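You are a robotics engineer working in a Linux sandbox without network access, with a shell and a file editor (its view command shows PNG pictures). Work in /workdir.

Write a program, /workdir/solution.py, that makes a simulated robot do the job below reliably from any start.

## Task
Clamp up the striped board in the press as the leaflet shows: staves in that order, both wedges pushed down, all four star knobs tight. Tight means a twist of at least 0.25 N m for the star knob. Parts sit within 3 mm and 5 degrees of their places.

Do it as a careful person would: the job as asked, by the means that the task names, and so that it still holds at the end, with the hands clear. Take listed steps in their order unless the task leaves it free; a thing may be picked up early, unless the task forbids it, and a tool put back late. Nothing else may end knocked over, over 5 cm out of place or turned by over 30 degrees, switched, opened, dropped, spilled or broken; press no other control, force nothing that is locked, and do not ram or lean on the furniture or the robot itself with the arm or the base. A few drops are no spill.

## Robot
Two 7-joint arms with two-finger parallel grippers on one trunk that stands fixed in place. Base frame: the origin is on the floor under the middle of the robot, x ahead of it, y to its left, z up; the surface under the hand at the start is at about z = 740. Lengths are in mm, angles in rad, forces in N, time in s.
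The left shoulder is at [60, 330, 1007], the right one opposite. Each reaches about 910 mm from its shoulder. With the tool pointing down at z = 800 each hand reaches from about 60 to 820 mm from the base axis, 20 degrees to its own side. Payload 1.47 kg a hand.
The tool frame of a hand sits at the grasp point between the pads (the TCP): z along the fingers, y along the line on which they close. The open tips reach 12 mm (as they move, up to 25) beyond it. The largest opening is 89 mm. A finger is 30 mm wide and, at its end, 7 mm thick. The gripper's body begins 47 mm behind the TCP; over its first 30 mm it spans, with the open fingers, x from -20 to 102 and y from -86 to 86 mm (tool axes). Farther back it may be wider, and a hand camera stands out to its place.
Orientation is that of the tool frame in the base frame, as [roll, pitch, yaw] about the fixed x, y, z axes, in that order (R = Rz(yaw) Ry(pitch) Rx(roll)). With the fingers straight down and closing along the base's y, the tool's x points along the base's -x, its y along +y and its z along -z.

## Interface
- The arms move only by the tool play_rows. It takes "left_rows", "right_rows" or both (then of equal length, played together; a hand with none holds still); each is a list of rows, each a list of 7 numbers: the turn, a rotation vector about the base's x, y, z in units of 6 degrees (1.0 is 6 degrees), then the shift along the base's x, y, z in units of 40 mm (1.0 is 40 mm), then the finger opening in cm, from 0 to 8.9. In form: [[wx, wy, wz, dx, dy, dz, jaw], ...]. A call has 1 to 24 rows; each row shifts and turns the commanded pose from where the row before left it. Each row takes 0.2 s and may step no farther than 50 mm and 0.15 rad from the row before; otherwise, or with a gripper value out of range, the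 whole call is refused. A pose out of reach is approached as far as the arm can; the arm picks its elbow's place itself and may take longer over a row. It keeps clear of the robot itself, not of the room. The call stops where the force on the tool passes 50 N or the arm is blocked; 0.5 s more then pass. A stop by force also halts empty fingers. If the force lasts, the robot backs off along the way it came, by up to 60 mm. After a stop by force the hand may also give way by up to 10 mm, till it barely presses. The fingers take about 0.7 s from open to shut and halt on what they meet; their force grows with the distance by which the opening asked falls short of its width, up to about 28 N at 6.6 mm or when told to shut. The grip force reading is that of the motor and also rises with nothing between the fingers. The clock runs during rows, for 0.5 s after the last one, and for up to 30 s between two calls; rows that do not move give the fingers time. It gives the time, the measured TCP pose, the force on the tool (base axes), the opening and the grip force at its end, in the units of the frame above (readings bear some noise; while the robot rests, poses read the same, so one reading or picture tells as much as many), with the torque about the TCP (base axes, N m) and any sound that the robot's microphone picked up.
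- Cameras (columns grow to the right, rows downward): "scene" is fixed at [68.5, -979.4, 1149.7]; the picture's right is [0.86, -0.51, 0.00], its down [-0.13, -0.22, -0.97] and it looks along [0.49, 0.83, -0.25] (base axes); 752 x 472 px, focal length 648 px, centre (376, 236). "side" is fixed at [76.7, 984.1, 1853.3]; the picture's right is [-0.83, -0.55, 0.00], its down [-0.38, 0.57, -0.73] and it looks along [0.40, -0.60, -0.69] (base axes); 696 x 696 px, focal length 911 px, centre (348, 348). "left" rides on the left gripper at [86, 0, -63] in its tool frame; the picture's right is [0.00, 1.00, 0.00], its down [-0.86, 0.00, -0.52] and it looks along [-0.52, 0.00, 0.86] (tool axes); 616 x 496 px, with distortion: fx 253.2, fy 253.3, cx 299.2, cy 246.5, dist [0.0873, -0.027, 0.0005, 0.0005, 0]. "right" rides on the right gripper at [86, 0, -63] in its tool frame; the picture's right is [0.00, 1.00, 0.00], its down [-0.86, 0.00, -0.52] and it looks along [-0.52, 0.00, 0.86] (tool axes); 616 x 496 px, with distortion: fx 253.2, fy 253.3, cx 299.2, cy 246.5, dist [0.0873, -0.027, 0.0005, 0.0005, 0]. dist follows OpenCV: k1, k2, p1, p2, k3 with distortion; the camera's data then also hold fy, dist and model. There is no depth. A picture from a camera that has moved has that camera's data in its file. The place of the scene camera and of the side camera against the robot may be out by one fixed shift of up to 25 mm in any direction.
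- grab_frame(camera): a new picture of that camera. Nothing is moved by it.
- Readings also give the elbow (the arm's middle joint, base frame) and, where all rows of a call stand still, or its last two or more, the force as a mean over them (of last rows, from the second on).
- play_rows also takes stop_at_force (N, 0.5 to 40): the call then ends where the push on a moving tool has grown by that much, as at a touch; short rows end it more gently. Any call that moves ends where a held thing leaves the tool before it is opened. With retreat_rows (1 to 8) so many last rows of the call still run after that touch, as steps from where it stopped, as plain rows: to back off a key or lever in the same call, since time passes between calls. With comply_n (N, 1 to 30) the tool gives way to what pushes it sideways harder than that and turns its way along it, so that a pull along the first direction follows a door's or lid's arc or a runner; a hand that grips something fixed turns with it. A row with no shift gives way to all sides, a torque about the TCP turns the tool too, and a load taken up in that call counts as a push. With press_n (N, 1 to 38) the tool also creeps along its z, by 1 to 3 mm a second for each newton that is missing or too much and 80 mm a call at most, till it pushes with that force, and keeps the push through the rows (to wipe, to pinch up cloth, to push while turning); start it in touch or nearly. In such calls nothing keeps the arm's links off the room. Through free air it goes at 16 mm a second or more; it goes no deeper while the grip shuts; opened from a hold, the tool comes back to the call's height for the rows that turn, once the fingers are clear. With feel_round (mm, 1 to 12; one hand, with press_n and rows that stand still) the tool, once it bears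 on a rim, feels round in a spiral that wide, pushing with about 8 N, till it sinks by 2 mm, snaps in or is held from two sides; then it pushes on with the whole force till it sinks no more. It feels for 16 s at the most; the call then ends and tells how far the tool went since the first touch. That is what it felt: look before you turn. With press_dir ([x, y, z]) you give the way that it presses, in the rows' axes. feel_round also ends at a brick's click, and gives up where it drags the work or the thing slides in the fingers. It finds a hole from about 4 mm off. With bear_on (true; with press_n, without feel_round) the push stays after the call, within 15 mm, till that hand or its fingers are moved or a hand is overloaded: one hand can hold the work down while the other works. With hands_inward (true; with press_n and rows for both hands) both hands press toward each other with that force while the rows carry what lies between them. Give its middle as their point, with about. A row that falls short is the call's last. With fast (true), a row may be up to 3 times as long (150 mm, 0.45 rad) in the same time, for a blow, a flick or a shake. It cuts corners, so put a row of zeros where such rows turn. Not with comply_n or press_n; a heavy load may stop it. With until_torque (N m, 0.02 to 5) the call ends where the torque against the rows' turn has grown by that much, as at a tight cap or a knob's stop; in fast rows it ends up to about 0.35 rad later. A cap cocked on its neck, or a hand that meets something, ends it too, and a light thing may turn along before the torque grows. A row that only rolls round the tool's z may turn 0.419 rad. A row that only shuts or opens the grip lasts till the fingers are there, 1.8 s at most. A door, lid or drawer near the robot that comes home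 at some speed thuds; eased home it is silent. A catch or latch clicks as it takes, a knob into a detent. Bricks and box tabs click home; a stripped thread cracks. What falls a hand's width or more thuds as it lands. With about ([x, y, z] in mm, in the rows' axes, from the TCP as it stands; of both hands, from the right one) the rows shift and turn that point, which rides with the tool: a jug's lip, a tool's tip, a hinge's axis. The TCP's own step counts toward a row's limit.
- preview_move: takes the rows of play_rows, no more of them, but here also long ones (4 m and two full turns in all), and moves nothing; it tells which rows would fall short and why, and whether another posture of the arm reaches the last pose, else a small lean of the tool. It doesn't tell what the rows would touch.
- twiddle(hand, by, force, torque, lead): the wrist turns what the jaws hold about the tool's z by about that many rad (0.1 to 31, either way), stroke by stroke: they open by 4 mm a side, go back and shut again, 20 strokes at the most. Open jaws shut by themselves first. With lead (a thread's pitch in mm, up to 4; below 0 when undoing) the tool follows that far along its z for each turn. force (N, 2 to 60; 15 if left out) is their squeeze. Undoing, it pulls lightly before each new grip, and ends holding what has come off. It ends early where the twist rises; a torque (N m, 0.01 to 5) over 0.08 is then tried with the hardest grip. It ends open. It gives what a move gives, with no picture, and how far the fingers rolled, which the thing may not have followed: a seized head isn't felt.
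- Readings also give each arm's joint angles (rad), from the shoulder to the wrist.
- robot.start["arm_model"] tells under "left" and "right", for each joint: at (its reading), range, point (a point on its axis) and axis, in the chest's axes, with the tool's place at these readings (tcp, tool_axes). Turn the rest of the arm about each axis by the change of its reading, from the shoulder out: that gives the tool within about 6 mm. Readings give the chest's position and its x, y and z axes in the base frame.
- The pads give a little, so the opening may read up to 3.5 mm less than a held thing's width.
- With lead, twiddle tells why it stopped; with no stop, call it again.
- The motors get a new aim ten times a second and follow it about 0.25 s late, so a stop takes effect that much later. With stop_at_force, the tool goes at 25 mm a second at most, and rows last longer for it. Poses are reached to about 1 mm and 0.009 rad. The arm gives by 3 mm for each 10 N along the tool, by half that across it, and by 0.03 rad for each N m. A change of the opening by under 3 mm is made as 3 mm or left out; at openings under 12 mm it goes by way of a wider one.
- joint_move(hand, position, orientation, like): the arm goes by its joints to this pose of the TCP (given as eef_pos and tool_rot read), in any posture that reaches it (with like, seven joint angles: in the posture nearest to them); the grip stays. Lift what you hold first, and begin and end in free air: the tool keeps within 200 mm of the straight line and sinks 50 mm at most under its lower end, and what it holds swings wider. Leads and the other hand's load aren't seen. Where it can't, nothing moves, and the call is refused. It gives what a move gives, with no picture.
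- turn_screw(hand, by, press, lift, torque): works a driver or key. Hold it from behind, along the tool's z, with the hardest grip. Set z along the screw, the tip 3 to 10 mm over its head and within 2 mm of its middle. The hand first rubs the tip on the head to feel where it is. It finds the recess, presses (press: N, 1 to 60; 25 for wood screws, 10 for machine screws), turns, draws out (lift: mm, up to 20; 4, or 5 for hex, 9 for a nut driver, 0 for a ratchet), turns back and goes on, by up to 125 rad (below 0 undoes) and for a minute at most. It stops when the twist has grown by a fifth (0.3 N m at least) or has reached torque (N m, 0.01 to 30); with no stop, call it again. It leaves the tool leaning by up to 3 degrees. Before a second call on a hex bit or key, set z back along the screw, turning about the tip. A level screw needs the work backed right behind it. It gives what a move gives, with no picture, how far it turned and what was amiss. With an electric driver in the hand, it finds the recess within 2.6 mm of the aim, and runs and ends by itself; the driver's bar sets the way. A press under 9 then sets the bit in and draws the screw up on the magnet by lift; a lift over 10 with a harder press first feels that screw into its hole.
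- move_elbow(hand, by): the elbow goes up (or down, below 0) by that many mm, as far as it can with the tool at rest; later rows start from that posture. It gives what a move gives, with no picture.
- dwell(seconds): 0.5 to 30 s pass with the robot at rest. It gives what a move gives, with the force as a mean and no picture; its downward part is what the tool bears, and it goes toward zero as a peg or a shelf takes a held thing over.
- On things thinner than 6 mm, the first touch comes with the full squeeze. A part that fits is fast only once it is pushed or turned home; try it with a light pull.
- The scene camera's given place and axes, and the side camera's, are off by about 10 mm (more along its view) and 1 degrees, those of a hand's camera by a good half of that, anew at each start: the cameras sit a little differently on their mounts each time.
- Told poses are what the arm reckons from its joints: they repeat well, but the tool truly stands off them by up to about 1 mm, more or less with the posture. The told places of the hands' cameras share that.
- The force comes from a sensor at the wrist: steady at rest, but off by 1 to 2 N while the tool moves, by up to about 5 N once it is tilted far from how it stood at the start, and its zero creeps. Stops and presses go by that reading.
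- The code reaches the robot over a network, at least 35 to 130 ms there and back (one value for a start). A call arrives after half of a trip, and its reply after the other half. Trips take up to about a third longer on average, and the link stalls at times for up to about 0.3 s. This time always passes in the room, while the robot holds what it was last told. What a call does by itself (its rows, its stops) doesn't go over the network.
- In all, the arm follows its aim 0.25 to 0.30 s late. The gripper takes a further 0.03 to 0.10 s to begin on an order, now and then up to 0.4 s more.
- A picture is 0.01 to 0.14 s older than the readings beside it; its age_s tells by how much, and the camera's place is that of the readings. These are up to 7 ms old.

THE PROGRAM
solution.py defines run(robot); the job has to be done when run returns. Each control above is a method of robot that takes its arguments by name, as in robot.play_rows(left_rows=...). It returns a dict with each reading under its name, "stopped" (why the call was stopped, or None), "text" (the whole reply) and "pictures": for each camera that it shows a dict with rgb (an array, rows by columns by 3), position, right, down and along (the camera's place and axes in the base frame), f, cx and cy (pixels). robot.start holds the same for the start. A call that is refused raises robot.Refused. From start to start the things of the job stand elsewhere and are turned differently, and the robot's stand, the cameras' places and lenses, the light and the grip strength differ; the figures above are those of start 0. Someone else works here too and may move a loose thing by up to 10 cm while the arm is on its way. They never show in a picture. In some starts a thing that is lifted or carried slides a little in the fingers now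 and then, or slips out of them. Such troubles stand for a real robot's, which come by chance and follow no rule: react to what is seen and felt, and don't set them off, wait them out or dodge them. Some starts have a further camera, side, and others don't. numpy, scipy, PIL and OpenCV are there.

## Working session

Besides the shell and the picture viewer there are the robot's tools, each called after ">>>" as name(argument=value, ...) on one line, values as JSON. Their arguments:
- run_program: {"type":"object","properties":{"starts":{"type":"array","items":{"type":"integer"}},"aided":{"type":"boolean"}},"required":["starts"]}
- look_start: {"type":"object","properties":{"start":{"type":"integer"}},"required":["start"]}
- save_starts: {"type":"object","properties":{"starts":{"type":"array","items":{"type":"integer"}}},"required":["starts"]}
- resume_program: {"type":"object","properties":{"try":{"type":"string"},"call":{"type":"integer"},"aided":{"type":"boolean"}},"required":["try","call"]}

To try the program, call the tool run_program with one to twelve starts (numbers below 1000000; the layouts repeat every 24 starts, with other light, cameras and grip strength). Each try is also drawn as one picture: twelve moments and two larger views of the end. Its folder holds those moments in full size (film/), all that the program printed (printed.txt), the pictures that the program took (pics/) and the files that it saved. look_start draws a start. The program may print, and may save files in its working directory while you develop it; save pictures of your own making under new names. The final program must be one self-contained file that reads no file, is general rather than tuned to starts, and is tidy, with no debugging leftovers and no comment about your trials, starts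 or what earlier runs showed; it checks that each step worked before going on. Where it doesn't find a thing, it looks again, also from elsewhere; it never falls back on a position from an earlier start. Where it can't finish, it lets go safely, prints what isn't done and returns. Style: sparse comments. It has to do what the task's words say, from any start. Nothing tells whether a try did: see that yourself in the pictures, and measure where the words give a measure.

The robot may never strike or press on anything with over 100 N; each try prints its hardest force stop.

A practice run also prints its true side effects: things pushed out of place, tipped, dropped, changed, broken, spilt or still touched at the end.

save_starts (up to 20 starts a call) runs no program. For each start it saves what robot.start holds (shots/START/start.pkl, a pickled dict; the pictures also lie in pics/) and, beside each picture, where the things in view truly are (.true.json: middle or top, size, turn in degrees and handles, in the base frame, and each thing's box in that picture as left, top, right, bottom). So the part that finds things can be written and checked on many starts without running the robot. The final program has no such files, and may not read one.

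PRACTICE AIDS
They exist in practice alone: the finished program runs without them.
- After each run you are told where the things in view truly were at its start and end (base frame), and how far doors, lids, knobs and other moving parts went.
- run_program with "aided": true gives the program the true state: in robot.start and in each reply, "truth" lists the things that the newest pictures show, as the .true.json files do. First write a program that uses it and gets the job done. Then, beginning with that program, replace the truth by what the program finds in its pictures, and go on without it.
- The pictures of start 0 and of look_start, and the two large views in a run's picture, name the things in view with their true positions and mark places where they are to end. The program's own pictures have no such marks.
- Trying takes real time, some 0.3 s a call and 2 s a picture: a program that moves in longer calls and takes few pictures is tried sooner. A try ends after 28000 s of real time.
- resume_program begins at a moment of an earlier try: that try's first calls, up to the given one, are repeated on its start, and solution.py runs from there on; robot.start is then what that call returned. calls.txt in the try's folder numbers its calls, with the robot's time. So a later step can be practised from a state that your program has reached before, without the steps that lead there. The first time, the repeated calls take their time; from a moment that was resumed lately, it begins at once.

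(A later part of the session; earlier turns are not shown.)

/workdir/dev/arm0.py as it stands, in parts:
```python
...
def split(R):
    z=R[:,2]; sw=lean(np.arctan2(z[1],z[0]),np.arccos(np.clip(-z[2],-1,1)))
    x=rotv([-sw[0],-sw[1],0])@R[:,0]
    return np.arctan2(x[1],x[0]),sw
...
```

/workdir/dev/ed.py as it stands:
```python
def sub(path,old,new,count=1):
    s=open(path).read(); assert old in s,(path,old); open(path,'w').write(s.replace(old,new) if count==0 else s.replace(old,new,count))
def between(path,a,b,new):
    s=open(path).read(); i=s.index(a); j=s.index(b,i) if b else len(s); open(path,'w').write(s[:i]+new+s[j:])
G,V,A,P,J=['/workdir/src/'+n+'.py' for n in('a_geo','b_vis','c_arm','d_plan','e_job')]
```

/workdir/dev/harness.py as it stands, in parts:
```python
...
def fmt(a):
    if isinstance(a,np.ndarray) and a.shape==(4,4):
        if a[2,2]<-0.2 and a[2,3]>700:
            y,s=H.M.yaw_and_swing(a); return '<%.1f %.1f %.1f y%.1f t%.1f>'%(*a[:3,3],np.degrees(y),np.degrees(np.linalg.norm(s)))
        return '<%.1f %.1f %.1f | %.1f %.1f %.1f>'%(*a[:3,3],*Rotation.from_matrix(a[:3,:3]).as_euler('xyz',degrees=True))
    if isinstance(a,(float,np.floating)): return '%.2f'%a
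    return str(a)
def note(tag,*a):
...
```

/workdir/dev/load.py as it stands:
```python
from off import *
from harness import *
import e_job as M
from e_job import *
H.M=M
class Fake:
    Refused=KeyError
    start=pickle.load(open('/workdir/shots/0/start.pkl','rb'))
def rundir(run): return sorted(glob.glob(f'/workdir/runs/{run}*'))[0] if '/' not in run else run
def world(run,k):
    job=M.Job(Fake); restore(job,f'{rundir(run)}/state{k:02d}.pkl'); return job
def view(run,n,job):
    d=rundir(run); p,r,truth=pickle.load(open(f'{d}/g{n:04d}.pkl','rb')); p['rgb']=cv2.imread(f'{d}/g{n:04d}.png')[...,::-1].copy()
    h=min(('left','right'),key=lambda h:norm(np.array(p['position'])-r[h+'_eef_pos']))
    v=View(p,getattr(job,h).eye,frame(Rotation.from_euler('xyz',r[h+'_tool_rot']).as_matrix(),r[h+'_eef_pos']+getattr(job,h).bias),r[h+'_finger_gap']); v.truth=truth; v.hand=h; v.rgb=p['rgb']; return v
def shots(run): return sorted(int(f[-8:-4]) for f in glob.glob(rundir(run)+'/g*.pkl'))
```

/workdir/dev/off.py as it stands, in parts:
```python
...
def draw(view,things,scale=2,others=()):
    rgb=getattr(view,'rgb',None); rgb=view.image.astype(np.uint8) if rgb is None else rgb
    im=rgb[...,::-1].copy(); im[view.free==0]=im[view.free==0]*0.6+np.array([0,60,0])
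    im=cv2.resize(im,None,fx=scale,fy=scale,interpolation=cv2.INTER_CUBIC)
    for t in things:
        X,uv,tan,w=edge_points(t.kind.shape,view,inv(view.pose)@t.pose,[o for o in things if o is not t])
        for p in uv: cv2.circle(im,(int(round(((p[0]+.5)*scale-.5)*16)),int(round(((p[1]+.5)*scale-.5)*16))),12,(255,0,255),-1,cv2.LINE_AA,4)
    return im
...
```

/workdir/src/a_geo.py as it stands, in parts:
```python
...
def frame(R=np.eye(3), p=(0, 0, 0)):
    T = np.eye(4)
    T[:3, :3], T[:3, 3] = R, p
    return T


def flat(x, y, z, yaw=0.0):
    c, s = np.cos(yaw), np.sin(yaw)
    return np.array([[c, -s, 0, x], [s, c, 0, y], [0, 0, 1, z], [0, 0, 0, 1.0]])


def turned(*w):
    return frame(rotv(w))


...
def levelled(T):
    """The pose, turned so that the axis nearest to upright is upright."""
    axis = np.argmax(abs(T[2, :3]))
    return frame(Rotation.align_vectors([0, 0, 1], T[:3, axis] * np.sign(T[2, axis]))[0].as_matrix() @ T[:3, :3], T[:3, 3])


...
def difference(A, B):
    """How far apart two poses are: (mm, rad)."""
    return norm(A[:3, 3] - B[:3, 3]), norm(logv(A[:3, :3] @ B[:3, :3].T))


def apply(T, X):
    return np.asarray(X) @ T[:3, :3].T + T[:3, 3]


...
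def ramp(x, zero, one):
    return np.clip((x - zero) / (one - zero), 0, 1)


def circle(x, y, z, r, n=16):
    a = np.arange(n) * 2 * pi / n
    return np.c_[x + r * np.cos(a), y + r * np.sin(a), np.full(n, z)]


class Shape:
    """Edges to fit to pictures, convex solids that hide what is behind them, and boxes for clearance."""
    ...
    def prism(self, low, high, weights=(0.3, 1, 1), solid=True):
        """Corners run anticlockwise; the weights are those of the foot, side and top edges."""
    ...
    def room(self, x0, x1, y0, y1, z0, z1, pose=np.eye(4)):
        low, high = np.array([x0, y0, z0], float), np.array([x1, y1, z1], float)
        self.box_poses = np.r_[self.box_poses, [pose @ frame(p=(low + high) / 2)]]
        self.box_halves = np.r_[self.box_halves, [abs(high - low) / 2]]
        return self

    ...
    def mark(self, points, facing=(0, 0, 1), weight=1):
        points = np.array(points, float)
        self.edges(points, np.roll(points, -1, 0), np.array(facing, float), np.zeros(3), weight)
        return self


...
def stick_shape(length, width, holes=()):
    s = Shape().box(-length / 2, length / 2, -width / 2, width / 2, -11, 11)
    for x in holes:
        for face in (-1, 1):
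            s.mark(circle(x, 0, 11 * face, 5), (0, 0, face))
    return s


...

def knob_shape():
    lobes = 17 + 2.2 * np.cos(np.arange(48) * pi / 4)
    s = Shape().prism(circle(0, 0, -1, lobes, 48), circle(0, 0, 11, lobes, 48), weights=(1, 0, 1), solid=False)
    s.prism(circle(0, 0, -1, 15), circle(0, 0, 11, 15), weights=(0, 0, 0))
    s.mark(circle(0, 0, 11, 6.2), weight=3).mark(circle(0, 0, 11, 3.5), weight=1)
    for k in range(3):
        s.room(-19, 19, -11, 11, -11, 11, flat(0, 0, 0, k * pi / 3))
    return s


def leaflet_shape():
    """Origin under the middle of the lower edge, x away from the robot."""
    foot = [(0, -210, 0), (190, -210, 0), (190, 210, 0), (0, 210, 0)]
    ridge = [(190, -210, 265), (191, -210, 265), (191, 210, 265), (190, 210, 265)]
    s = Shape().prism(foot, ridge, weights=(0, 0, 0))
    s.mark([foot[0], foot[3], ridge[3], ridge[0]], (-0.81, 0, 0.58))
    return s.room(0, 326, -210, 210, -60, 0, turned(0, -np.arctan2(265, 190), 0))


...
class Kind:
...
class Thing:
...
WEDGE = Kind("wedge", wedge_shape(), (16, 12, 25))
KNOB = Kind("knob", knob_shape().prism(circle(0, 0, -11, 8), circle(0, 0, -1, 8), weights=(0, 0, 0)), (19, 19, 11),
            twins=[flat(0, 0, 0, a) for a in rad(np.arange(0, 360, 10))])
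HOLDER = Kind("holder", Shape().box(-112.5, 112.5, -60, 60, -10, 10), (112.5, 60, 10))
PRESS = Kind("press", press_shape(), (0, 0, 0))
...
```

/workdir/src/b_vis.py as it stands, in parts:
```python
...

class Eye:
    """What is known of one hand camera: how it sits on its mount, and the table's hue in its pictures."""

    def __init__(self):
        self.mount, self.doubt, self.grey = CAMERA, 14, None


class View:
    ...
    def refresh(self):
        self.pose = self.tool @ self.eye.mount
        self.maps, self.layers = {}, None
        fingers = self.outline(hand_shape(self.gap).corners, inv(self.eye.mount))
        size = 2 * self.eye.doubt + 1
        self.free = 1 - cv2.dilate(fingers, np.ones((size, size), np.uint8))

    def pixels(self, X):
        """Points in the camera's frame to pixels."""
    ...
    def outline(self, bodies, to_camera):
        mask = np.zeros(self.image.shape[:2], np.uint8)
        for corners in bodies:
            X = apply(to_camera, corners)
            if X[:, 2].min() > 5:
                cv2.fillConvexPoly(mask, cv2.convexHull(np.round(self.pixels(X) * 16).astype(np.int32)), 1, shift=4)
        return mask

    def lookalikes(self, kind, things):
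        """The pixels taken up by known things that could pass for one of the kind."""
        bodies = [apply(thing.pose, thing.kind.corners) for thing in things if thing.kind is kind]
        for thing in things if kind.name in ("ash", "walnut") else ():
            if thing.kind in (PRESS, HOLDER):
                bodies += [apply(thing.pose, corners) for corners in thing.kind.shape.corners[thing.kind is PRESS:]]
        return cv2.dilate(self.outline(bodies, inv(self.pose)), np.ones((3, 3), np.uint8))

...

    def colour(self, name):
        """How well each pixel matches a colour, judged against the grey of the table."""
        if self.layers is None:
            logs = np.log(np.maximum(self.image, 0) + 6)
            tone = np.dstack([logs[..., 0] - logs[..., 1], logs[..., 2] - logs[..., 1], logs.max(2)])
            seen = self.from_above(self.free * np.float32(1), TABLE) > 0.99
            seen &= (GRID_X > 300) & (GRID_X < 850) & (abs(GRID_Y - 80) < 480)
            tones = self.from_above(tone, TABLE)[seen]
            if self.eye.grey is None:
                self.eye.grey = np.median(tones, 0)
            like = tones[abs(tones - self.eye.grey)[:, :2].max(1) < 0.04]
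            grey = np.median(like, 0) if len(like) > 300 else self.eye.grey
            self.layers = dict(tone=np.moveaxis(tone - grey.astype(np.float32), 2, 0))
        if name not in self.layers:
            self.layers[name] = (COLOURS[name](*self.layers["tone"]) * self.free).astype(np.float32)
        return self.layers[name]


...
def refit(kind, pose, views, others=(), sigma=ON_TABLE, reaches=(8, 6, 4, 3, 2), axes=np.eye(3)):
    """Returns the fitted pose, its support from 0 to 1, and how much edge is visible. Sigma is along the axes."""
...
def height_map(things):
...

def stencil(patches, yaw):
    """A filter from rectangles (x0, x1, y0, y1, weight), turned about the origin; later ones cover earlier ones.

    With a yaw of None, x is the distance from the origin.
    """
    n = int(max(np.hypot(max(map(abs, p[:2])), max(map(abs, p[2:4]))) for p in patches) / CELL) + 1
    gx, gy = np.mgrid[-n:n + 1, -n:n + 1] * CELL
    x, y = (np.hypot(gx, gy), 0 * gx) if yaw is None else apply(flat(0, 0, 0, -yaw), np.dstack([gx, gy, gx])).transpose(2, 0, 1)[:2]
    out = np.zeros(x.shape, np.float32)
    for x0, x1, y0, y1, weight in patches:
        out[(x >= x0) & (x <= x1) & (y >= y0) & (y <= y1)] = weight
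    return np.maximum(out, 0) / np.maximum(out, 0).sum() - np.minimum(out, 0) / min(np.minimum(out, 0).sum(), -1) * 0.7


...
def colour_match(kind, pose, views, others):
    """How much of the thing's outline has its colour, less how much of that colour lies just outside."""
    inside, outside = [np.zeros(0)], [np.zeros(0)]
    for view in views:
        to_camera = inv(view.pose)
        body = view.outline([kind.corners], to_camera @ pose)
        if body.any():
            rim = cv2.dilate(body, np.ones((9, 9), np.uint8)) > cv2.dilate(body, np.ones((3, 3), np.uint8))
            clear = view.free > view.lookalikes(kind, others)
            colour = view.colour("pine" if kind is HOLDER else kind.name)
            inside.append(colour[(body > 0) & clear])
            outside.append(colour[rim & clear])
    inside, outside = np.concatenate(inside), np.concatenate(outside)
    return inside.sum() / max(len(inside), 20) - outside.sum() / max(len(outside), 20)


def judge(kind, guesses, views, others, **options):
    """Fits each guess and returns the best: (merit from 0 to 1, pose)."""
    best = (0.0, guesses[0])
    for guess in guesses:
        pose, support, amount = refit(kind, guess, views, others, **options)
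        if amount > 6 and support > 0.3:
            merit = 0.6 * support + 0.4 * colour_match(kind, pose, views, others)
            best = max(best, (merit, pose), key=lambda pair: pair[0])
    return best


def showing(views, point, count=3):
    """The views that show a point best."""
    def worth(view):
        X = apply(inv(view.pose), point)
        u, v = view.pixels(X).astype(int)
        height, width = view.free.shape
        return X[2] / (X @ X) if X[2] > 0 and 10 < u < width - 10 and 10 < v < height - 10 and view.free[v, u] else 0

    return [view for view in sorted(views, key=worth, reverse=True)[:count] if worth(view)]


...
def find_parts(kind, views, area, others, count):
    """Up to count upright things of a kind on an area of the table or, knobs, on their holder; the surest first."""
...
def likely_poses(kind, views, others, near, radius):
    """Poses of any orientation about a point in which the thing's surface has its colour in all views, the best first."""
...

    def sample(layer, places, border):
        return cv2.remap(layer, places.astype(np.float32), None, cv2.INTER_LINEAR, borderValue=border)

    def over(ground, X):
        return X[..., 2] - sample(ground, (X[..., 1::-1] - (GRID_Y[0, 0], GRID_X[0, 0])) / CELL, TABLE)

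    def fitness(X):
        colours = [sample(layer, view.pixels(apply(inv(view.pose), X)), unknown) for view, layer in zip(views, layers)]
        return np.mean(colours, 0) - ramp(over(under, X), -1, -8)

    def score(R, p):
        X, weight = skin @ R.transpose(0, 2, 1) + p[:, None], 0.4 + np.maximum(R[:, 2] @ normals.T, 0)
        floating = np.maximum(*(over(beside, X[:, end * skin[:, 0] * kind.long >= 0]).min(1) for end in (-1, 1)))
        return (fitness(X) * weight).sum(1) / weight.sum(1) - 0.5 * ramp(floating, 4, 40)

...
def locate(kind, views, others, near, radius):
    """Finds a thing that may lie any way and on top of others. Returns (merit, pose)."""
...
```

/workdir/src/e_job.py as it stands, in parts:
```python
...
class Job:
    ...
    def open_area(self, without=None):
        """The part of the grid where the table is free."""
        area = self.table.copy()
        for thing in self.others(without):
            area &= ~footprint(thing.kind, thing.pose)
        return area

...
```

```bash
cd /workdir/dev; python - <<'E'
import glob,re,collections,numpy as np
S=collections.defaultdict(list)
for f in glob.glob('/workdir/runs/019*/log.txt'):
    k=None
    for l in open(f):
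        w=l.split()
        if len(w)>4 and w[2]=='plan': k=w[4]
        if len(w)>3 and w[2]=='hold':
            m=re.findall(r'(\d\.\d\d) <',l); S['hold '+k].append(max(map(float,m)))
        if len(w)>3 and w[2]=='update': S['upd '+w[3]].append(float(w[4]))
        if len(w)>3 and w[2]=='knob': S['knob height'].append(float(w[3]))
        if len(w)>3 and w[2]=='local': S['press'].append(float(w[4]))
        if len(w)>3 and w[2]=='confirm': S['conf '+w[3]].append(float(w[4]))
        if len(w)>3 and w[2]=='located': S['loc '+w[3]].append(float(w[4]))
for k in sorted(S): v=np.sort(S[k]); print(k,len(v),v[:9],np.median(v).round(2))
E
cat > m_knob.py <<'E'
from load import *
def shape(rb,zs,r0,amp):
    lobes=r0+amp*np.cos(np.arange(48)*pi/4)
    s=Shape().prism(circle(0,0,zs,lobes,48),circle(0,0,11,lobes,48),weights=(1,1,1),solid=False)
    s.prism(circle(0,0,zs,r0-amp),circle(0,0,11,r0-amp),weights=(0,0,0))
    s.prism(circle(0,0,-11,rb),circle(0,0,zs,rb),weights=(1,1,0))
    return s
cases=[('019_start134',(782,785,788,801),frame(Rotation.from_euler('xyz',(90,19,-179),degrees=True).as_matrix(),(455,-1,758)))]
for run,ns,T in cases:
    j=world(run,19); V=[view(run,n,j) for n in ns]
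    best=None
    for flip in (0,pi):
        for spin in (0,20,40):
            K=Kind('knob',shape(9.5,0,17,2.2),(19,19,11)); p,s,a=refit(K,T@turned(flip,0,0)@flat(0,0,0,rad(spin)),V,sigma=(6,6,6,20,20,20))
            if best is None or s>best[1]: best=p,s
    print(fmt(best[0]),best[1]); T=best[0]
    for name,vals,i in (('rb',(8.5,9,9.5,10,10.5),0),('zs',(-1.5,-1,-.5,0,.5,1),1),('r0',(16,16.5,17,17.5),2),('amp',(1.6,2,2.4,2.8),3)):
        o=[]
        for x in vals:
            q=[9.5,0,17,2.2]; q[i]=x; K=Kind('knob',shape(*q),(19,19,11)); o.append('%.1f:%.3f'%(x,refit(K,T,V,sigma=(6,6,6,20,20,20),reaches=(3,2,2))[1]))
        print(name,*o)
    K=Kind('knob',shape(9.5,0,17,2.2),(19,19,11)); out=[]
    for v in V:
        im=draw(v,[Thing(K,T)],5); u,w=v.pixels(apply(inv(v.pose),T[:3,3]))*5; out.append(cv2.getRectSubPix(im,(400,400),(float(u),float(w))))
    cv2.imwrite('../tmp/a.png',np.hstack(out))
E
python m_knob.py
```

```text
conf ash 24 [0.54 0.56 0.62 0.65 0.65 0.67 0.68 0.69 0.71] 0.72
conf bar 20 [0.78 0.8  0.83 0.83 0.86 0.88 0.91 0.91 0.92] 0.92
conf padauk 24 [0.66 0.68 0.72 0.75 0.75 0.75 0.75 0.75 0.76] 0.78
conf walnut 36 [0.68 0.7  0.71 0.73 0.76 0.78 0.78 0.78 0.79] 0.81
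conf wedge 22 [0.   0.58 0.65 0.66 0.66 0.67 0.68 0.68 0.68] 0.69
hold ash 26 [0.71 0.72 0.73 0.74 0.75 0.77 0.78 0.78 0.78] 0.81
hold bar 20 [0.89 0.9  0.9  0.91 0.91 0.91 0.91 0.93 0.93] 0.93
hold knob 50 [0.   0.27 0.31 0.35 0.36 0.36 0.37 0.4  0.68] 0.78
hold padauk 26 [0.79 0.94 0.94 0.95 0.95 0.96 0.96 0.96 0.97] 0.97
hold walnut 39 [0.76 0.77 0.78 0.78 0.79 0.79 0.79 0.79 0.79] 0.83
hold wedge 37 [0.52 0.54 0.56 0.57 0.68 0.69 0.73 0.75 0.78] 0.85
knob height 33 [0.61 0.68 0.69 0.69 0.71 0.71 0.71 0.72 0.72] 0.78
loc ash 2 [0.87 0.92] 0.9
loc bar 7 [0.92 0.94 0.96 0.97 0.97 0.97 0.98] 0.97
loc knob 82 [0. 0. 0. 0. 0. 0. 0. 0. 0.] 0.52
loc padauk 1 [0.95] 0.95
loc walnut 4 [0.36 0.93 0.95 0.95] 0.94
loc wedge 15 [0.55 0.75 0.81 0.83 0.84 0.85 0.87 0.88 0.91] 0.88
press 198 [0.   0.   0.26 0.57 0.57 0.57 0.57 0.58 0.58] 0.8
upd ash 60 [0.   0.72 0.81 0.81 0.81 0.84 0.85 0.85 0.86] 0.94
upd bar 52 [0.   0.9  0.91 0.91 0.91 0.93 0.93 0.94 0.94] 0.96
upd holder 75 [0.54 0.64 0.64 0.64 0.66 0.67 0.67 0.68 0.7 ] 0.79
upd knob 211 [0.   0.   0.19 0.19 0.2  0.2  0.2  0.2  0.2 ] 0.76
upd padauk 59 [0.48 0.74 0.85 0.87 0.89 0.91 0.92 0.92 0.92] 0.95
upd walnut 71 [0.17 0.81 0.83 0.85 0.85 0.85 0.86 0.86 0.86] 0.93
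upd wedge 58 [0.   0.39 0.52 0.62 0.72 0.73 0.74 0.75 0.77] 0.92
<456.3 -0.7 758.0 | 89.5 -14.8 -179.1> 0.7874884709159432
rb 8.5:0.758 9.0:0.783 9.5:0.788 10.0:0.785 10.5:0.751
zs -1.5:0.708 -1.0:0.778 -0.5:0.807 0.0:0.788 0.5:0.747 1.0:0.712
r0 16.0:0.710 16.5:0.796 17.0:0.788 17.5:0.804
amp 1.6:0.811 2.0:0.790 2.4:0.794 2.8:0.804
```

View /workdir/tmp/a.png

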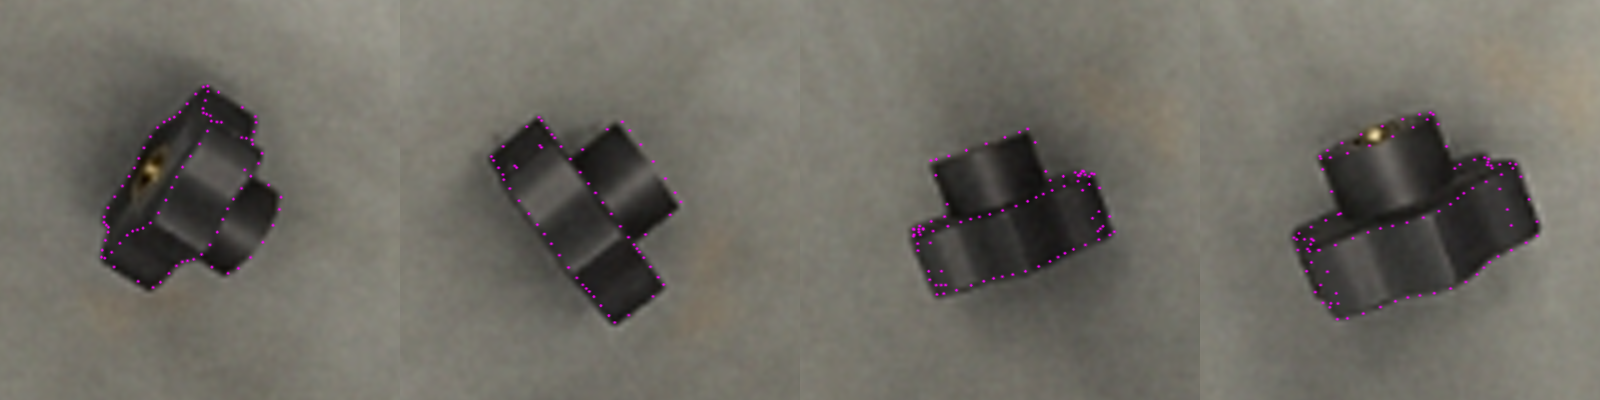

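```bash
cd /workdir/dev; cat t_loc.py; cat > e8.py <<'E'
from ed import *
between(G,"def knob_shape():","def leaflet_shape",'''def knob_shape():
    low, high = (circle(0, 0, z, 17 + 2.2 * np.cos(np.arange(48) * pi / 4), 48) for z in (-0.5, 11))
    s = Shape().prism(low, high, weights=(1, 1, 1), solid=False)
    s.prism(circle(0, 0, -0.5, 15), circle(0, 0, 11, 15), weights=(0, 0, 0))
    s.prism(circle(0, 0, -11, 9.5), circle(0, 0, -0.5, 9.5), weights=(1, 1, 0))
    s.mark(circle(0, 0, 11, 6.2), weight=3).mark(circle(0, 0, 11, 3.5), weight=1)
    for k in range(3):
        lobes = (np.array([-2, -1, 0, 1, 2, 22, 23, 24, 25, 26]) + 8 * k) % 48
        s.prism(low[lobes], high[lobes], weights=(0, 0, 0)).room(-19, 19, -11, 11, -11, 11, flat(0, 0, 0, k * pi / 3))
    return s


''')
between(G,'KNOB = Kind("knob"','HOLDER =','''KNOB = Kind("knob", knob_shape(), (19, 19, 11), twins=[flat(0, 0, 0, a) for a in rad(np.arange(0, 360, 10))])
''')
sub(V,"body = view.outline([kind.corners], to_camera @ pose)","body = view.outline(kind.shape.corners, to_camera @ pose)")
E
python e8.py
```

```text
from load import *
import sys
K={k.name:k for k in STOCK}
def cases(run):
    L=open(rundir(run)+'/log.txt').read().split('\n'); k=0
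    for l in L:
        w=l.split()
        if len(w)>3 and w[2]=='STEP': k=int(w[3])
        if len(w)>3 and w[2]=='dropped': yield k,int(w[0]),K[w[3]],np.array([float(w[4][1:]),float(w[5]),float(w[6])])
ims=[]
for run in sys.argv[1:]:
  for k,n0,kind,near in cases(run):
    job=world(run,k); V=[view(run,n,job) for n in shots(run) if n>n0][:3]
    truth=[t for v in V for t in v.truth if kind.name in t['name']]
    # the lost one is the modelled one with no true thing at its place
    lost=max(job.spare(kind),key=lambda t:min([norm(t.at[:2]-u['centre'][:2]) for u in truth])*(len(showing(V,t.at))>0)+1e-3)
    others=job.others(lost); t0=time.time(); m,p=locate(kind,V,others,near,200)
    u=min(truth,key=lambda u:norm(u['centre']-(p[:3,3] if p is not None else near)))
    print(run,kind.name,'%.2f'%m,fmt(p),'| true',u['centre'],u['size'],u['yaw'],u['tilt'],'%.1fs'%(time.time()-t0))
```

```bash
cd /workdir/dev; cat > t_loc.py <<'E'
"""t_loc.py kind runs... : locate against the truth on saved drops; montage in tmp/a.png"""
from load import *
K={k.name:k for k in STOCK}
def cases(run,name):
    k=0; near=None
    for l in open(rundir(run)+'/log.txt'):
        w=l.split()
        if len(w)>3 and w[2]=='STEP': k=int(w[3])
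        if len(w)>3 and w[2]=='dropped': near=np.array([float(w[4][1:]),float(w[5]),float(w[6])])
        if len(w)>3 and w[2]=='located' and w[3] in name and near is not None: yield k,int(w[0]),K[w[3]],near; near=None
ims=[]; seen=set()
for run in [os.path.basename(d) for a in sys.argv[2:] for d in sorted(glob.glob(f'/workdir/runs/{a}*'))]:
  for k,n0,kind,near in cases(run,sys.argv[1]):
    job=world(run,k); V=[view(run,n,job) for n in [n for n in shots(run) if n<=n0][-3:]]
    truth={tuple(t['centre']):t for v in V for t in v.truth if kind.name in t['name']}
    others=[t for t in job.things if t.kind is not kind or not t.loose or not showing(V,t.at) or any(norm(t.at-c)<4 for c in truth)]
    free=[c for c in truth if not any(t.kind is kind and norm((t.at-c)[:2])<5 for t in others)]
    if not free: print(run,n0,'not in view'); continue
    c=min(free,key=lambda c:norm(near-c))
    if (run,c) in seen: continue
    seen.add((run,c)); t0=time.time(); m,p=locate(kind,V,others,near,200)
    print(len(ims),run[4:],n0,'%.2f'%m,'none' if p is None else 'err %.1f tilt %.0f'%(norm(p[:3,3]-c),np.degrees(np.arccos(p[2,2].clip(-1,1)))),'| true',np.array(c),truth[c].get('tilt'),'%.1fs'%(time.time()-t0),flush=True)
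    v=(showing(V,np.array(c)) or V)[0]; im=draw(v,[Thing(kind,p)] if p is not None else [],3); u,w=(v.pixels(apply(inv(v.pose),np.array(c)))*3).clip(0,1480)
    im=cv2.getRectSubPix(im,(220,220),(float(u),float(w))); cv2.putText(im,str(len(ims)),(3,15),0,.5,(0,0,255),2); ims.append(im)
ims+=[ims[0]*0]*(-len(ims)%7); cv2.imwrite('../tmp/a.png',np.vstack([np.hstack(ims[i:i+7]) for i in range(0,len(ims),7)]))
E
timeout 570 python t_loc.py knob 019 | cut -c1-110 | head -40
```

```text
0 start121 462 0.49 err 9.5 tilt 144 | true [549. -45. 820.] 0 4.4s
1 start130 462 0.44 err 3.8 tilt 16 | true [ 585. -231.  754.] 45 3.3s
2 start130 534 0.48 err 160.0 tilt 158 | true [ 630. -389.  771.] 0 3.6s
3 start133 458 0.40 err 5.4 tilt 55 | true [ 665. -212.  758.] 90 4.6s
4 start133 487 0.65 err 0.5 tilt 91 | true [433.  33. 758.] 90 4.1s
5 start133 621 0.48 err 11.9 tilt 41 | true [ 418. -243.  751.] 0 4.6s
6 start134 482 0.50 err 90.6 tilt 41 | true [ 713. -274.  776.] 162 3.8s
7 start134 501 0.56 err 2.6 tilt 134 | true [ 717. -275.  777.] 160 3.5s
8 start134 531 0.62 err 1.1 tilt 90 | true [462.  58. 758.] 90 2.9s
9 start134 616 0.67 err 1.6 tilt 180 | true [ 637. -151.  751.] 180 2.9s
10 start134 645 0.56 err 1.1 tilt 89 | true [455.  -1. 758.] 90 3.1s
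11 start134 698 0.48 err 92.9 tilt 91 | true [466.  94. 751.] 0 2.7s
12 start136 505 0.42 err 5.2 tilt 36 | true [ 679. -241.  751.] 180 3.0s
13 start136 575 0.62 err 1.2 tilt 180 | true [ 476. -211.  751.] 180 3.0s
14 start136 603 0.65 err 0.8 tilt 90 | true [433.  30. 758.] 90 2.9s
15 start140 421 0.42 err 13.8 tilt 119 | true [ 654. -159.  754.] 45 2.9s
16 start140 448 0.64 err 1.7 tilt 91 | true [428.  69. 758.] 90 2.9s
17 start140 520 0.48 err 3.0 tilt 138 | true [ 723. -139.  751.] 180 3.0s
18 start140 550 0.60 err 0.8 tilt 91 | true [432. -31. 758.] 90 2.9s
19 start140 631 0.20 err 296.7 tilt 88 | true [261. 278. 758.] 90 2.6s
```

```bash
cd /workdir/dev; cat > e9.py <<'E'
from ed import *
between(V,"def locate(kind",None,'''def outline_guesses(kind, views, others, point):
    """Poses about a point in which a small thing's outline fits its colour in all views: [(score, pose)]."""
    shifts = np.array(list(product(range(-10, 11, 2), repeat=3)), float)
    windows = []
    for view in showing(views, point):
        to_camera = inv(view.pose)
        middle = view.pixels(apply(to_camera, point))
        layer = np.where(view.free > view.lookalikes(kind, others), view.colour(kind.name), 0.35).astype(np.float32)
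        offsets = np.clip(view.pixels(apply(to_camera, point + shifts)) - middle + 24.5, 0, 48).astype(int).T[::-1]
        windows.append((view, to_camera, middle, cv2.getRectSubPix(layer, (145, 145), tuple(middle)), tuple(offsets)))
    guesses = []
    for n, spin in product(range(90) if windows else (), (0, pi / 6) if kind is KNOB else np.arange(12) * pi / 6):
        pose = flat(*point, 2.4 * n) @ turned(0, np.arccos(1 - n / 44.5), 0) @ flat(0, 0, 0, spin)
        score = 0
        for view, to_camera, middle, window, offsets in windows:
            body = view.outline(kind.shape.corners, to_camera @ pose, middle - 48, (97, 97))
            rim = cv2.dilate(body, np.ones((7, 7), np.uint8)) - body
            score += cv2.matchTemplate(window, np.float32(body / max(body.sum(), 1) - rim / max(rim.sum(), 1)), cv2.TM_CCORR)[offsets]
        guesses.append((score.max() / len(windows), frame(p=shifts[score.argmax()]) @ pose))
    return guesses


def locate(kind, views, others, near, radius):
    """Finds a thing that may lie any way and on top of others. Returns (merit, pose)."""
    guesses = likely_poses(kind, views, others, near, radius)
    if kind is KNOB:
        points = []
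        for pose in guesses:
            if all(norm(pose[:3, 3] - point) > 14 for point in points):
                points.append(pose[:3, 3])
        guesses = [guess for point in points[:5] for guess in outline_guesses(kind, views, others, point)]
        guesses = [pose for _, pose in sorted(guesses, key=lambda guess: -guess[0])]
    if not guesses:
        return 0.0, None
    options = dict(sigma=(6, 6, 6, 20, 20, 20), reaches=(8, 6, 5, 4, 3, 2)[2 * (kind is KNOB):])
    merit, pose = judge(kind, guesses[:16 + 24 * (kind is KNOB)], views, others, **options)
    turns = [np.eye(4), turned(pi / 2, 0, 0)]
    if not kind.long:
        turns = [turned(*w) for w in Rotation.create_group("O").as_rotvec()]
    merit, pose = judge(kind, [pose @ turn for turn in turns], views, others, **options)
    level = judge(kind, [levelled(pose)], views, others, sigma=(4, 4, 4, 0, 0, 10), reaches=(5, 4, 3, 2))
    return level if level[0] > merit - 0.03 and difference(level[1], pose)[1] < 0.25 else (merit, pose)
''')
between(V,"    def outline(self","    def lookalikes",'''    def outline(self, bodies, to_camera, corner=0, size=None):
        mask = np.zeros(size or self.image.shape[:2], np.uint8)
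        for corners in bodies:
            X = apply(to_camera, corners)
            if X[:, 2].min() > 5:
                cv2.fillConvexPoly(mask, cv2.convexHull(np.round((self.pixels(X) - corner) * 16).astype(np.int32)), 1, shift=4)
        return mask

''')
E
python e9.py; timeout 570 python t_loc.py knob 019 | cut -c1-110 | head -40
```

```text
0 start121 462 0.76 err 1.8 tilt 0 | true [549. -45. 820.] 0 5.0s
1 start130 462 0.41 err 21.4 tilt 88 | true [ 585. -231.  754.] 45 3.5s
2 start130 534 0.63 err 165.7 tilt 45 | true [ 630. -389.  771.] 0 3.3s
3 start133 458 0.39 err 23.2 tilt 71 | true [ 665. -212.  758.] 90 3.6s
4 start133 487 0.49 err 6.4 tilt 145 | true [433.  33. 758.] 90 3.8s
5 start133 621 0.50 err 14.6 tilt 90 | true [ 418. -243.  751.] 0 4.7s
6 start134 482 0.81 err 89.5 tilt 0 | true [ 713. -274.  776.] 162 4.1s
7 start134 501 0.70 err 1.6 tilt 160 | true [ 717. -275.  777.] 160 4.4s
8 start134 531 0.48 err 3.7 tilt 76 | true [462.  58. 758.] 90 3.6s
9 start134 616 0.65 err 9.9 tilt 0 | true [ 637. -151.  751.] 180 4.0s
10 start134 645 0.55 err 1.2 tilt 89 | true [455.  -1. 758.] 90 3.8s
11 start134 698 0.59 err 97.9 tilt 100 | true [466.  94. 751.] 0 3.8s
12 start136 505 0.44 err 14.9 tilt 90 | true [ 679. -241.  751.] 180 3.3s
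13 start136 575 0.58 err 4.9 tilt 18 | true [ 476. -211.  751.] 180 3.3s
14 start136 603 0.64 err 0.8 tilt 90 | true [433.  30. 758.] 90 3.9s
15 start140 421 0.47 err 19.0 tilt 75 | true [ 654. -159.  754.] 45 3.2s
16 start140 448 0.47 err 6.2 tilt 22 | true [428.  69. 758.] 90 3.6s
17 start140 520 0.53 err 14.8 tilt 77 | true [ 723. -139.  751.] 180 3.3s
18 start140 550 0.43 err 7.3 tilt 72 | true [432. -31. 758.] 90 3.8s
19 start140 631 0.30 err 303.9 tilt 77 | true [261. 278. 758.] 90 4.5s
```

View /workdir/tmp/a.png

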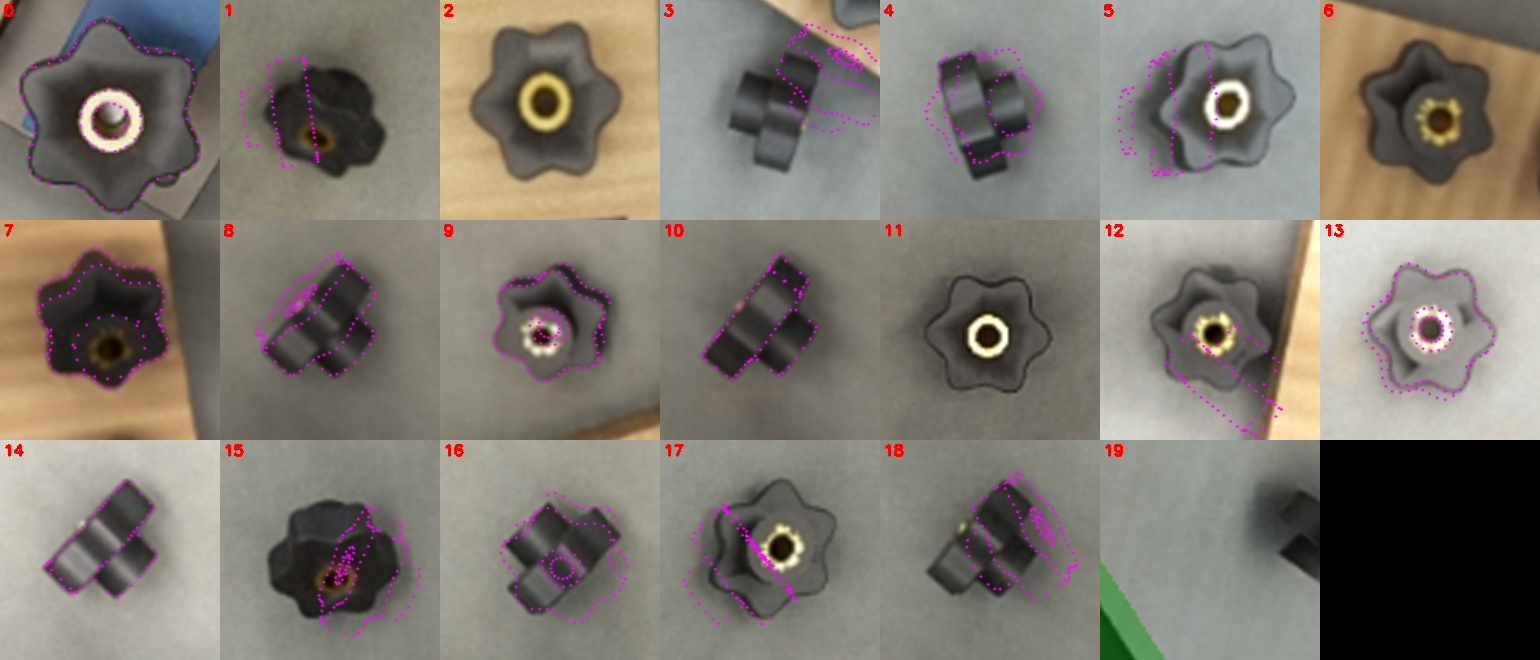

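```bash
cd /workdir/dev; cat > e10.py <<'E'
from ed import *
between(V,"def outline_guesses(kind","def locate(kind",'''def slopes(layer, blur):
    return np.dstack(np.gradient(cv2.GaussianBlur(np.float32(layer), (0, 0), blur)))


def dark_outlines(kind, views, point):
    """Poses about a point in which a small thing's outline is dark against what lies behind it: [(score, pose)]."""
    shifts = np.array(list(product(np.arange(-15, 16, 1.5), repeat=3)))
    windows = []
    for view in showing(views, point):
        to_camera = inv(view.pose)
        middle = view.pixels(apply(to_camera, point))
        window = slopes(np.log(cv2.getRectSubPix(view.image[..., 1], (161, 161), tuple(middle)) + 6), 0.3)
        window *= ramp(norm(window, axis=2, keepdims=True), 0.02, 0.08) / (norm(window, axis=2, keepdims=True) + 1e-6)
        offsets = np.clip(view.pixels(apply(to_camera, point + shifts)) - middle + 32.5, 0, 64).astype(int).T[::-1]
        windows.append((view, to_camera, middle, np.float32(window), tuple(offsets)))
    guesses = []
    for n, spin in product(range(150) if windows else (), (0, pi / 6)):
        pose = flat(*point, 2.4 * n) @ turned(0, np.arccos(1 - n / 74.5), 0) @ flat(0, 0, 0, spin)
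        score = 0
        for view, to_camera, middle, window, offsets in windows:
            rim = -slopes(view.outline(kind.shape.corners, to_camera @ pose, middle - 48, (97, 97)), 1)
            score += cv2.matchTemplate(window, rim / (norm(rim, axis=2).sum() + 1), cv2.TM_CCORR)[offsets]
        guesses.append((score.max() / len(windows), frame(p=shifts[score.argmax()]) @ pose))
    return guesses


''')
sub(V,"outline_guesses(kind, views, others, point)]","dark_outlines(kind, views, point)]")
sub(V,"points[:5]","points[:4]")
sub(V,"> 14 for point","> 18 for point")
sub(V,"        guesses = [pose for _, pose in sorted(guesses, key=lambda guess: -guess[0])]","        note('outlines', *[x for g in sorted(guesses, key=lambda guess: -guess[0])[:1] for x in g])\n        guesses = [pose for _, pose in sorted(guesses, key=lambda guess: -guess[0])]")
sub('t_loc.py',"ims=[]; seen=set()","ims=[]; seen=set(); builtins.note=lambda t,*a: print('     ','%.2f'%a[0],a[1][:3,3],'tilt %.0f'%np.degrees(np.arccos(a[1][2,2])),end=' -> ') if t=='outlines' and a else 0")
E
python e10.py; timeout 570 python t_loc.py knob 019 | cut -c1-150 | head -40
```

```text
      0.41 [549.3 -43.2 820.4] tilt 13 -> 0 start121 462 0.76 err 1.8 tilt 0 | true [549. -45. 820.] 0 9.7s
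      0.85 [ 583.9 -230.4  755.4] tilt 55 -> 1 start130 462 0.60 err 1.0 tilt 43 | true [ 585. -231.  754.] 45 4.5s
      0.72 [ 585.3 -228.3  743.3] tilt 100 -> 2 start130 534 0.63 err 166.6 tilt 46 | true [ 630. -389.  771.] 0 4.3s
      0.63 [ 665.  -212.1  756.5] tilt 94 -> 3 start133 458 0.60 err 0.2 tilt 90 | true [ 665. -212.  758.] 90 4.4s
      0.71 [433.   33.  753.1] tilt 92 -> 4 start133 487 0.65 err 0.5 tilt 91 | true [433.  33. 758.] 90 4.5s
      0.63 [ 417.2 -243.8  750.8] tilt 0 -> 5 start133 621 0.70 err 1.2 tilt 0 | true [ 418. -243.  751.] 0 6.3s
      0.79 [ 712.5 -273.2  773.5] tilt 150 -> 6 start134 482 0.81 err 89.5 tilt 0 | true [ 713. -274.  776.] 162 5.9s
      0.79 [ 719.5 -272.6  776. ] tilt 171 -> 7 start134 501 0.65 err 11.0 tilt 20 | true [ 717. -275.  777.] 160 7.5s
      0.71 [462.2  57.7 754.9] tilt 90 -> 8 start134 531 0.61 err 1.1 tilt 90 | true [462.  58. 758.] 90 4.4s
      0.74 [ 637.9 -149.8  739.6] tilt 9 -> 9 start134 616 0.65 err 9.9 tilt 0 | true [ 637. -151.  751.] 180 6.0s
      0.73 [455.2  -0.6 756.6] tilt 90 -> 10 start134 645 0.55 err 1.2 tilt 90 | true [455.  -1. 758.] 90 4.4s
      0.59 [457.   -0.9 758. ] tilt 90 -> 11 start134 698 0.68 err 95.2 tilt 92 | true [466.  94. 751.] 0 5.9s
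      0.56 [ 682.6 -243.5  740.9] tilt 39 -> 12 start136 505 0.54 err 0.1 tilt 180 | true [ 679. -241.  751.] 180 4.5s
      0.69 [ 476.5 -210.5  748.6] tilt 171 -> 13 start136 575 0.58 err 9.9 tilt 0 | true [ 476. -211.  751.] 180 4.4s
      0.67 [433.4  29.1 753. ] tilt 100 -> 14 start136 603 0.65 err 0.8 tilt 90 | true [433.  30. 758.] 90 6.1s
      0.80 [ 654.5 -158.5  750.7] tilt 37 -> 15 start140 421 0.67 err 0.8 tilt 47 | true [ 654. -159.  754.] 45 4.3s
      0.70 [428.9  69.1 758.8] tilt 87 -> 16 start140 448 0.65 err 1.9 tilt 90 | true [428.  69. 758.] 90 4.4s
      0.69 [ 723.4 -138.2  742.1] tilt 13 -> 17 start140 520 0.60 err 1.1 tilt 180 | true [ 723. -139.  751.] 180 4.3s
      0.66 [432.6 -31.3 759.3] tilt 100 -> 18 start140 550 0.61 err 0.9 tilt 91 | true [432. -31. 758.] 90 6.1s
      0.17 [567.4 223.2 783.4] tilt 103 -> 19 start140 631 0.28 err 316.7 tilt 75 | true [261. 278. 758.] 90 7.4s
```

```bash
cd /workdir/dev; cat > e11.py <<'E'
from ed import *
sub(G,"    s.mark(circle(0, 0, 11, 6.2), weight=3).mark(circle(0, 0, 11, 3.5), weight=1)\n","    for face in (-1, 1):\n        s.mark(circle(0, 0, 11 * face, 6.2), (0, 0, face), 3).mark(circle(0, 0, 11 * face, 3.5), (0, 0, face))\n")
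sub(V,"class Eye:",'''def slopes(layer, blur):
    return np.dstack(np.gradient(cv2.GaussianBlur(np.float32(layer), (0, 0), blur)))


class Eye:''')
sub(V,"self.maps, self.layers = {}, None","self.maps, self.layers, self.uphill = {}, None, None")
sub(V,"    def colour(self, name):",'''    def brightening(self):
        """At each sharp edge of the picture, the direction from dark to light."""
        if self.uphill is None:
            slope = slopes(np.log(self.image[..., 1] + 6), 0.3)
            size = norm(slope, axis=2, keepdims=True)
            self.uphill = np.float32(slope * ramp(size, 0.02, 0.08) / (size + 1e-6) * self.free[..., None])
        return self.uphill

    def colour(self, name):''')
between(V,"def judge(kind","def showing",'''def dark_outline(kind, pose, views):
    """How much of the thing's outline is dark against what lies behind it. A glossy thing has no sure colour."""
    dark, length = 0, 20
    for view in views:
        body = view.outline(kind.shape.corners, inv(view.pose) @ pose)
        x, y, width, height = cv2.boundingRect(body)
        box = np.s_[max(y - 5, 0):y + height + 5, max(x - 5, 0):x + width + 5]
        rim = -slopes(body[box], 1) * view.free[box][..., None]
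        dark, length = dark + (rim * view.brightening()[box]).sum(), length + norm(rim, axis=2).sum()
    return dark / length


def judge(kind, guesses, views, others, ground=None, **options):
    """Fits each guess and returns the best: (merit from 0 to 1, pose)."""
    best = (0.0, guesses[0])
    for guess in guesses:
        pose, support, amount = refit(kind, guess, views, others, **options)
        if amount > 6 and support > 0.3:
            merit = 0.6 * support + 0.4 * (dark_outline(kind, pose, views) if kind is KNOB else colour_match(kind, pose, views, others))
            if ground is not None:
                merit -= 0.3 * ramp(height_over(ground, apply(pose, kind.corners)).min(), -3, -9)
            best = max(best, (merit, pose), key=lambda pair: pair[0])
    return best


''')
sub(V,"def stencil(patches",'''def sample(layer, places, border):
    return cv2.remap(layer, np.float32(places.reshape(len(places), -1, 2)), None, cv2.INTER_LINEAR, borderValue=border).reshape(places.shape[:-1])


def height_over(ground, X):
    return X[..., 2] - sample(ground, (X[..., 1::-1] - (GRID_Y[0, 0], GRID_X[0, 0])) / CELL, TABLE)


def stencil(patches''')
between(V,"    def sample(layer, places, border):","    def fitness","")
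sub(V,"ramp(over(under, X)","ramp(height_over(under, X)")
sub(V,"*(over(beside,","*(height_over(beside,")
between(V,"def slopes(layer, blur):\n    return np.dstack(np.gradient(cv2.GaussianBlur(np.float32(layer), (0, 0), blur)))\n\n\ndef dark_outlines",None,'''def knob_poses(views, point, ground):
    """Poses about a point in which a knob's outline is dark against what lies behind it: [(score, pose)]."""
    shifts = np.array(list(product(np.arange(-15, 16, 1.5), repeat=3)))
    windows = []
    for view in showing(views, point):
        to_camera = inv(view.pose)
        u, v = middle = view.pixels(apply(to_camera, point)).astype(int)
        window = np.pad(view.brightening(), ((80, 80), (80, 80), (0, 0)))[v:v + 161, u:u + 161]
        offsets = np.clip(view.pixels(apply(to_camera, point + shifts)) - middle + 32.5, 0, 64).astype(int)
        windows.append((view, to_camera, middle, window, tuple(offsets.T[::-1])))
    guesses, above = [], height_over(ground, point + shifts)
    for n, spin in product(range(150) if windows else (), (0, pi / 6)):
        pose = flat(*point, 2.4 * n) @ turned(0, np.arccos(1 - n / 74.5), 0) @ flat(0, 0, 0, spin)
        score = -0.3 * ramp(above + (KNOB.corners @ pose[2, :3]).min(), -3, -9)
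        for view, to_camera, middle, window, offsets in windows:
            rim = -slopes(view.outline(KNOB.shape.corners, to_camera @ pose, middle - 48, (97, 97)), 1)
            score += cv2.matchTemplate(window, rim / (norm(rim, axis=2).sum() + 1), cv2.TM_CCORR)[offsets] / len(windows)
        guesses.append((score.max(), frame(p=shifts[score.argmax()]) @ pose))
    return guesses


def locate(kind, views, others, near, radius):
    """Finds a thing that may lie any way and on top of others. Returns (merit, pose)."""
    guesses, points = likely_poses(kind, views, others, near, radius), []
    ground = cv2.erode(height_map(others), np.ones((5, 5), np.uint8))
    if kind is KNOB:
        for pose in guesses:
            points += [pose[:3, 3]] * all(norm(pose[:3, 3] - point) > 18 for point in points)
        scored = [guess for point in points[:5] for guess in knob_poses(views, point, ground)]
        guesses = [pose for _, pose in sorted(scored, key=lambda guess: -guess[0])]
    if not guesses:
        return 0.0, None
    options = dict(ground=ground, sigma=(6, 6, 6, 20, 20, 20), reaches=(5, 4, 3, 2) if kind is KNOB else (8, 6, 5, 4, 3, 2))
    pose = judge(kind, guesses[:24], views, others, **options)[1]
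    turns = [np.eye(4), turned(pi / 2, 0, 0)]
    if not kind.long:
        turns = [turned(*w) for w in Rotation.create_group("O").as_rotvec()]
    if kind is KNOB:
        turns = [flat(0, 0, z) @ turned(flip, 0, 0) for z, flip in ((0, 0), (0, pi), (10.5, pi))]
    merit, pose = judge(kind, [pose @ turn for turn in turns], views, others, **options)
    level = judge(kind, [levelled(pose)], views, others, ground, sigma=(4, 4, 4, 0, 0, 10), reaches=(5, 4, 3, 2))
    return level if level[0] > merit - 0.03 and difference(level[1], pose)[1] < 0.25 else (merit, pose)
''')
sub('t_loc.py',"ims=[]; seen=set(); builtins","ims=[]; seen=set() #")
E
python e11.py; timeout 570 python t_loc.py knob 019 | cut -c1-150 | head -40
```

```text
0 start121 462 0.76 err 1.8 tilt 0 | true [549. -45. 820.] 0 8.9s
1 start130 462 0.84 err 1.0 tilt 43 | true [ 585. -231.  754.] 45 3.5s
2 start130 534 0.73 err 166.7 tilt 46 | true [ 630. -389.  771.] 0 3.5s
3 start133 458 0.80 err 0.2 tilt 91 | true [ 665. -212.  758.] 90 3.6s
4 start133 487 0.82 err 0.5 tilt 91 | true [433.  33. 758.] 90 3.8s
5 start133 621 0.83 err 1.2 tilt 0 | true [ 418. -243.  751.] 0 5.8s
6 start134 482 0.87 err 89.5 tilt 0 | true [ 713. -274.  776.] 162 5.7s
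7 start134 501 0.68 err 1.0 tilt 152 | true [ 717. -275.  777.] 160 7.6s
8 start134 531 0.80 err 1.1 tilt 90 | true [462.  58. 758.] 90 3.8s
9 start134 616 0.81 err 1.5 tilt 180 | true [ 637. -151.  751.] 180 5.7s
10 start134 645 0.77 err 1.1 tilt 90 | true [455.  -1. 758.] 90 3.7s
11 start134 698 0.79 err 95.3 tilt 92 | true [466.  94. 751.] 0 5.5s
12 start136 505 0.69 err 0.5 tilt 180 | true [ 679. -241.  751.] 180 3.5s
13 start136 575 0.76 err 1.1 tilt 180 | true [ 476. -211.  751.] 180 3.5s
14 start136 603 0.82 err 0.8 tilt 91 | true [433.  30. 758.] 90 5.5s
15 start140 421 0.86 err 0.8 tilt 47 | true [ 654. -159.  754.] 45 3.9s
16 start140 448 0.79 err 1.8 tilt 90 | true [428.  69. 758.] 90 3.8s
17 start140 520 0.81 err 1.1 tilt 180 | true [ 723. -139.  751.] 180 3.9s
18 start140 550 0.80 err 0.8 tilt 91 | true [432. -31. 758.] 90 5.6s
19 start140 631 0.23 err 316.1 tilt 94 | true [261. 278. 758.] 90 7.1s
```

```bash
cd /workdir/dev; cat > t_kf.py <<'E'
from load import *
got=[]; builtins.note=lambda tag,*a: got.append(a)
for r in sorted(glob.glob('/workdir/runs/019*')):
    r=os.path.basename(r); j=world(r,1); V=[view(r,n,j) for n in shots(r)[:10]]; j.things=[t for t in j.things if t.kind is not KNOB]
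    got.clear(); T={tuple(t['centre']) for v in V for t in v.truth if 'star' in t['name']}
    find_parts(KNOB,V,j.open_area(),j.others(),6); print(r[9:],' '.join('%.2f/%.0f'%(m,min(norm(np.array(k)-p[:3,3]) for k in T)) for n,m,p,c in got),end=' | ',flush=True)
print()
for r,k,lists in (('019_start130',21,[(537,),(580,584,587),(592,),(571,574,577)]),('019_start134',21,[(716,),(791,795,798),(801,),(782,785,788)]),('019_start140',21,[(679,682,685),(690,),(695,698,701)]),('019_start136',13,[(499,502,505)]),('019_start134',15,[(610,613,616)])):
    j=world(r,k); j.things=[t for t in j.things if t.kind is not KNOB or not t.loose or t.at[2]>765]
    for ns in lists:
        ns=[min(shots(r),key=lambda s:abs(s-n)) for n in ns]; got.clear(); find_parts(KNOB,[view(r,n,j) for n in ns],j.open_area(),j.others(),2); print(r[9:],ns,['%.2f %s'%(m,p[:3,3].round()) for n,m,p,c in got])
E
timeout 500 python t_kf.py; for d in ../runs/019*; do awk '/plan .* knob True/{k=1;n=0} /lower/{n++} /started/{printf "%d ",n}' $d/log.txt; echo -n '| '; done
```

```text
121 0.84/1 0.83/1 0.80/0 0.80/0 0.49/95 | 123 0.84/1 0.83/0 0.81/1 0.79/1 | 129 0.83/1 0.82/1 0.77/1 0.72/1 | 130 0.88/2 0.83/2 0.79/2 0.79/1 | 132 0.85/1 0.85/1 0.84/1 0.83/0 | 133 0.84/0 0.82/1 0.82/0 0.71/0 | 134 0.84/1 0.80/2 0.68/5 0.56/5 | 135 0.85/1 0.82/1 0.80/2 0.70/2 | 136 0.89/0 0.87/0 0.85/0 0.82/0 | 137 0.88/2 0.85/2 0.80/2 0.79/2 | 138 0.82/1 0.80/0 0.75/1 0.73/1 | 140 0.84/1 0.82/1 0.80/1 0.74/0 | 
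130 [537] ['0.84 [ 630. -389.  771.]']
130 [580, 584, 587] ['0.50 [ 585. -225.  751.]']
130 [592] []
130 [571, 574, 577] []
134 [716] ['0.84 [465.  95. 751.]', '0.47 [458.  13. 751.]']
134 [791, 795, 798] []
134 [801] []
134 [782, 785, 788] []
140 [679, 682, 685] ['0.54 [258. 279. 751.]']
140 [690] []
140 [695, 698, 701] []
136 [499, 502, 505] ['0.56 [ 679. -242.  751.]']
134 [610, 613, 616] ['0.48 [ 639. -147.  751.]']
| | 5 5 2 5 | 1 1 2 | 1 5 1 3 | 2 3 2 1 | 1 3 11 | 5 1 4 5 | 1 3 7 1 | | 2 3 5 3 | 1 1 5 | 
```

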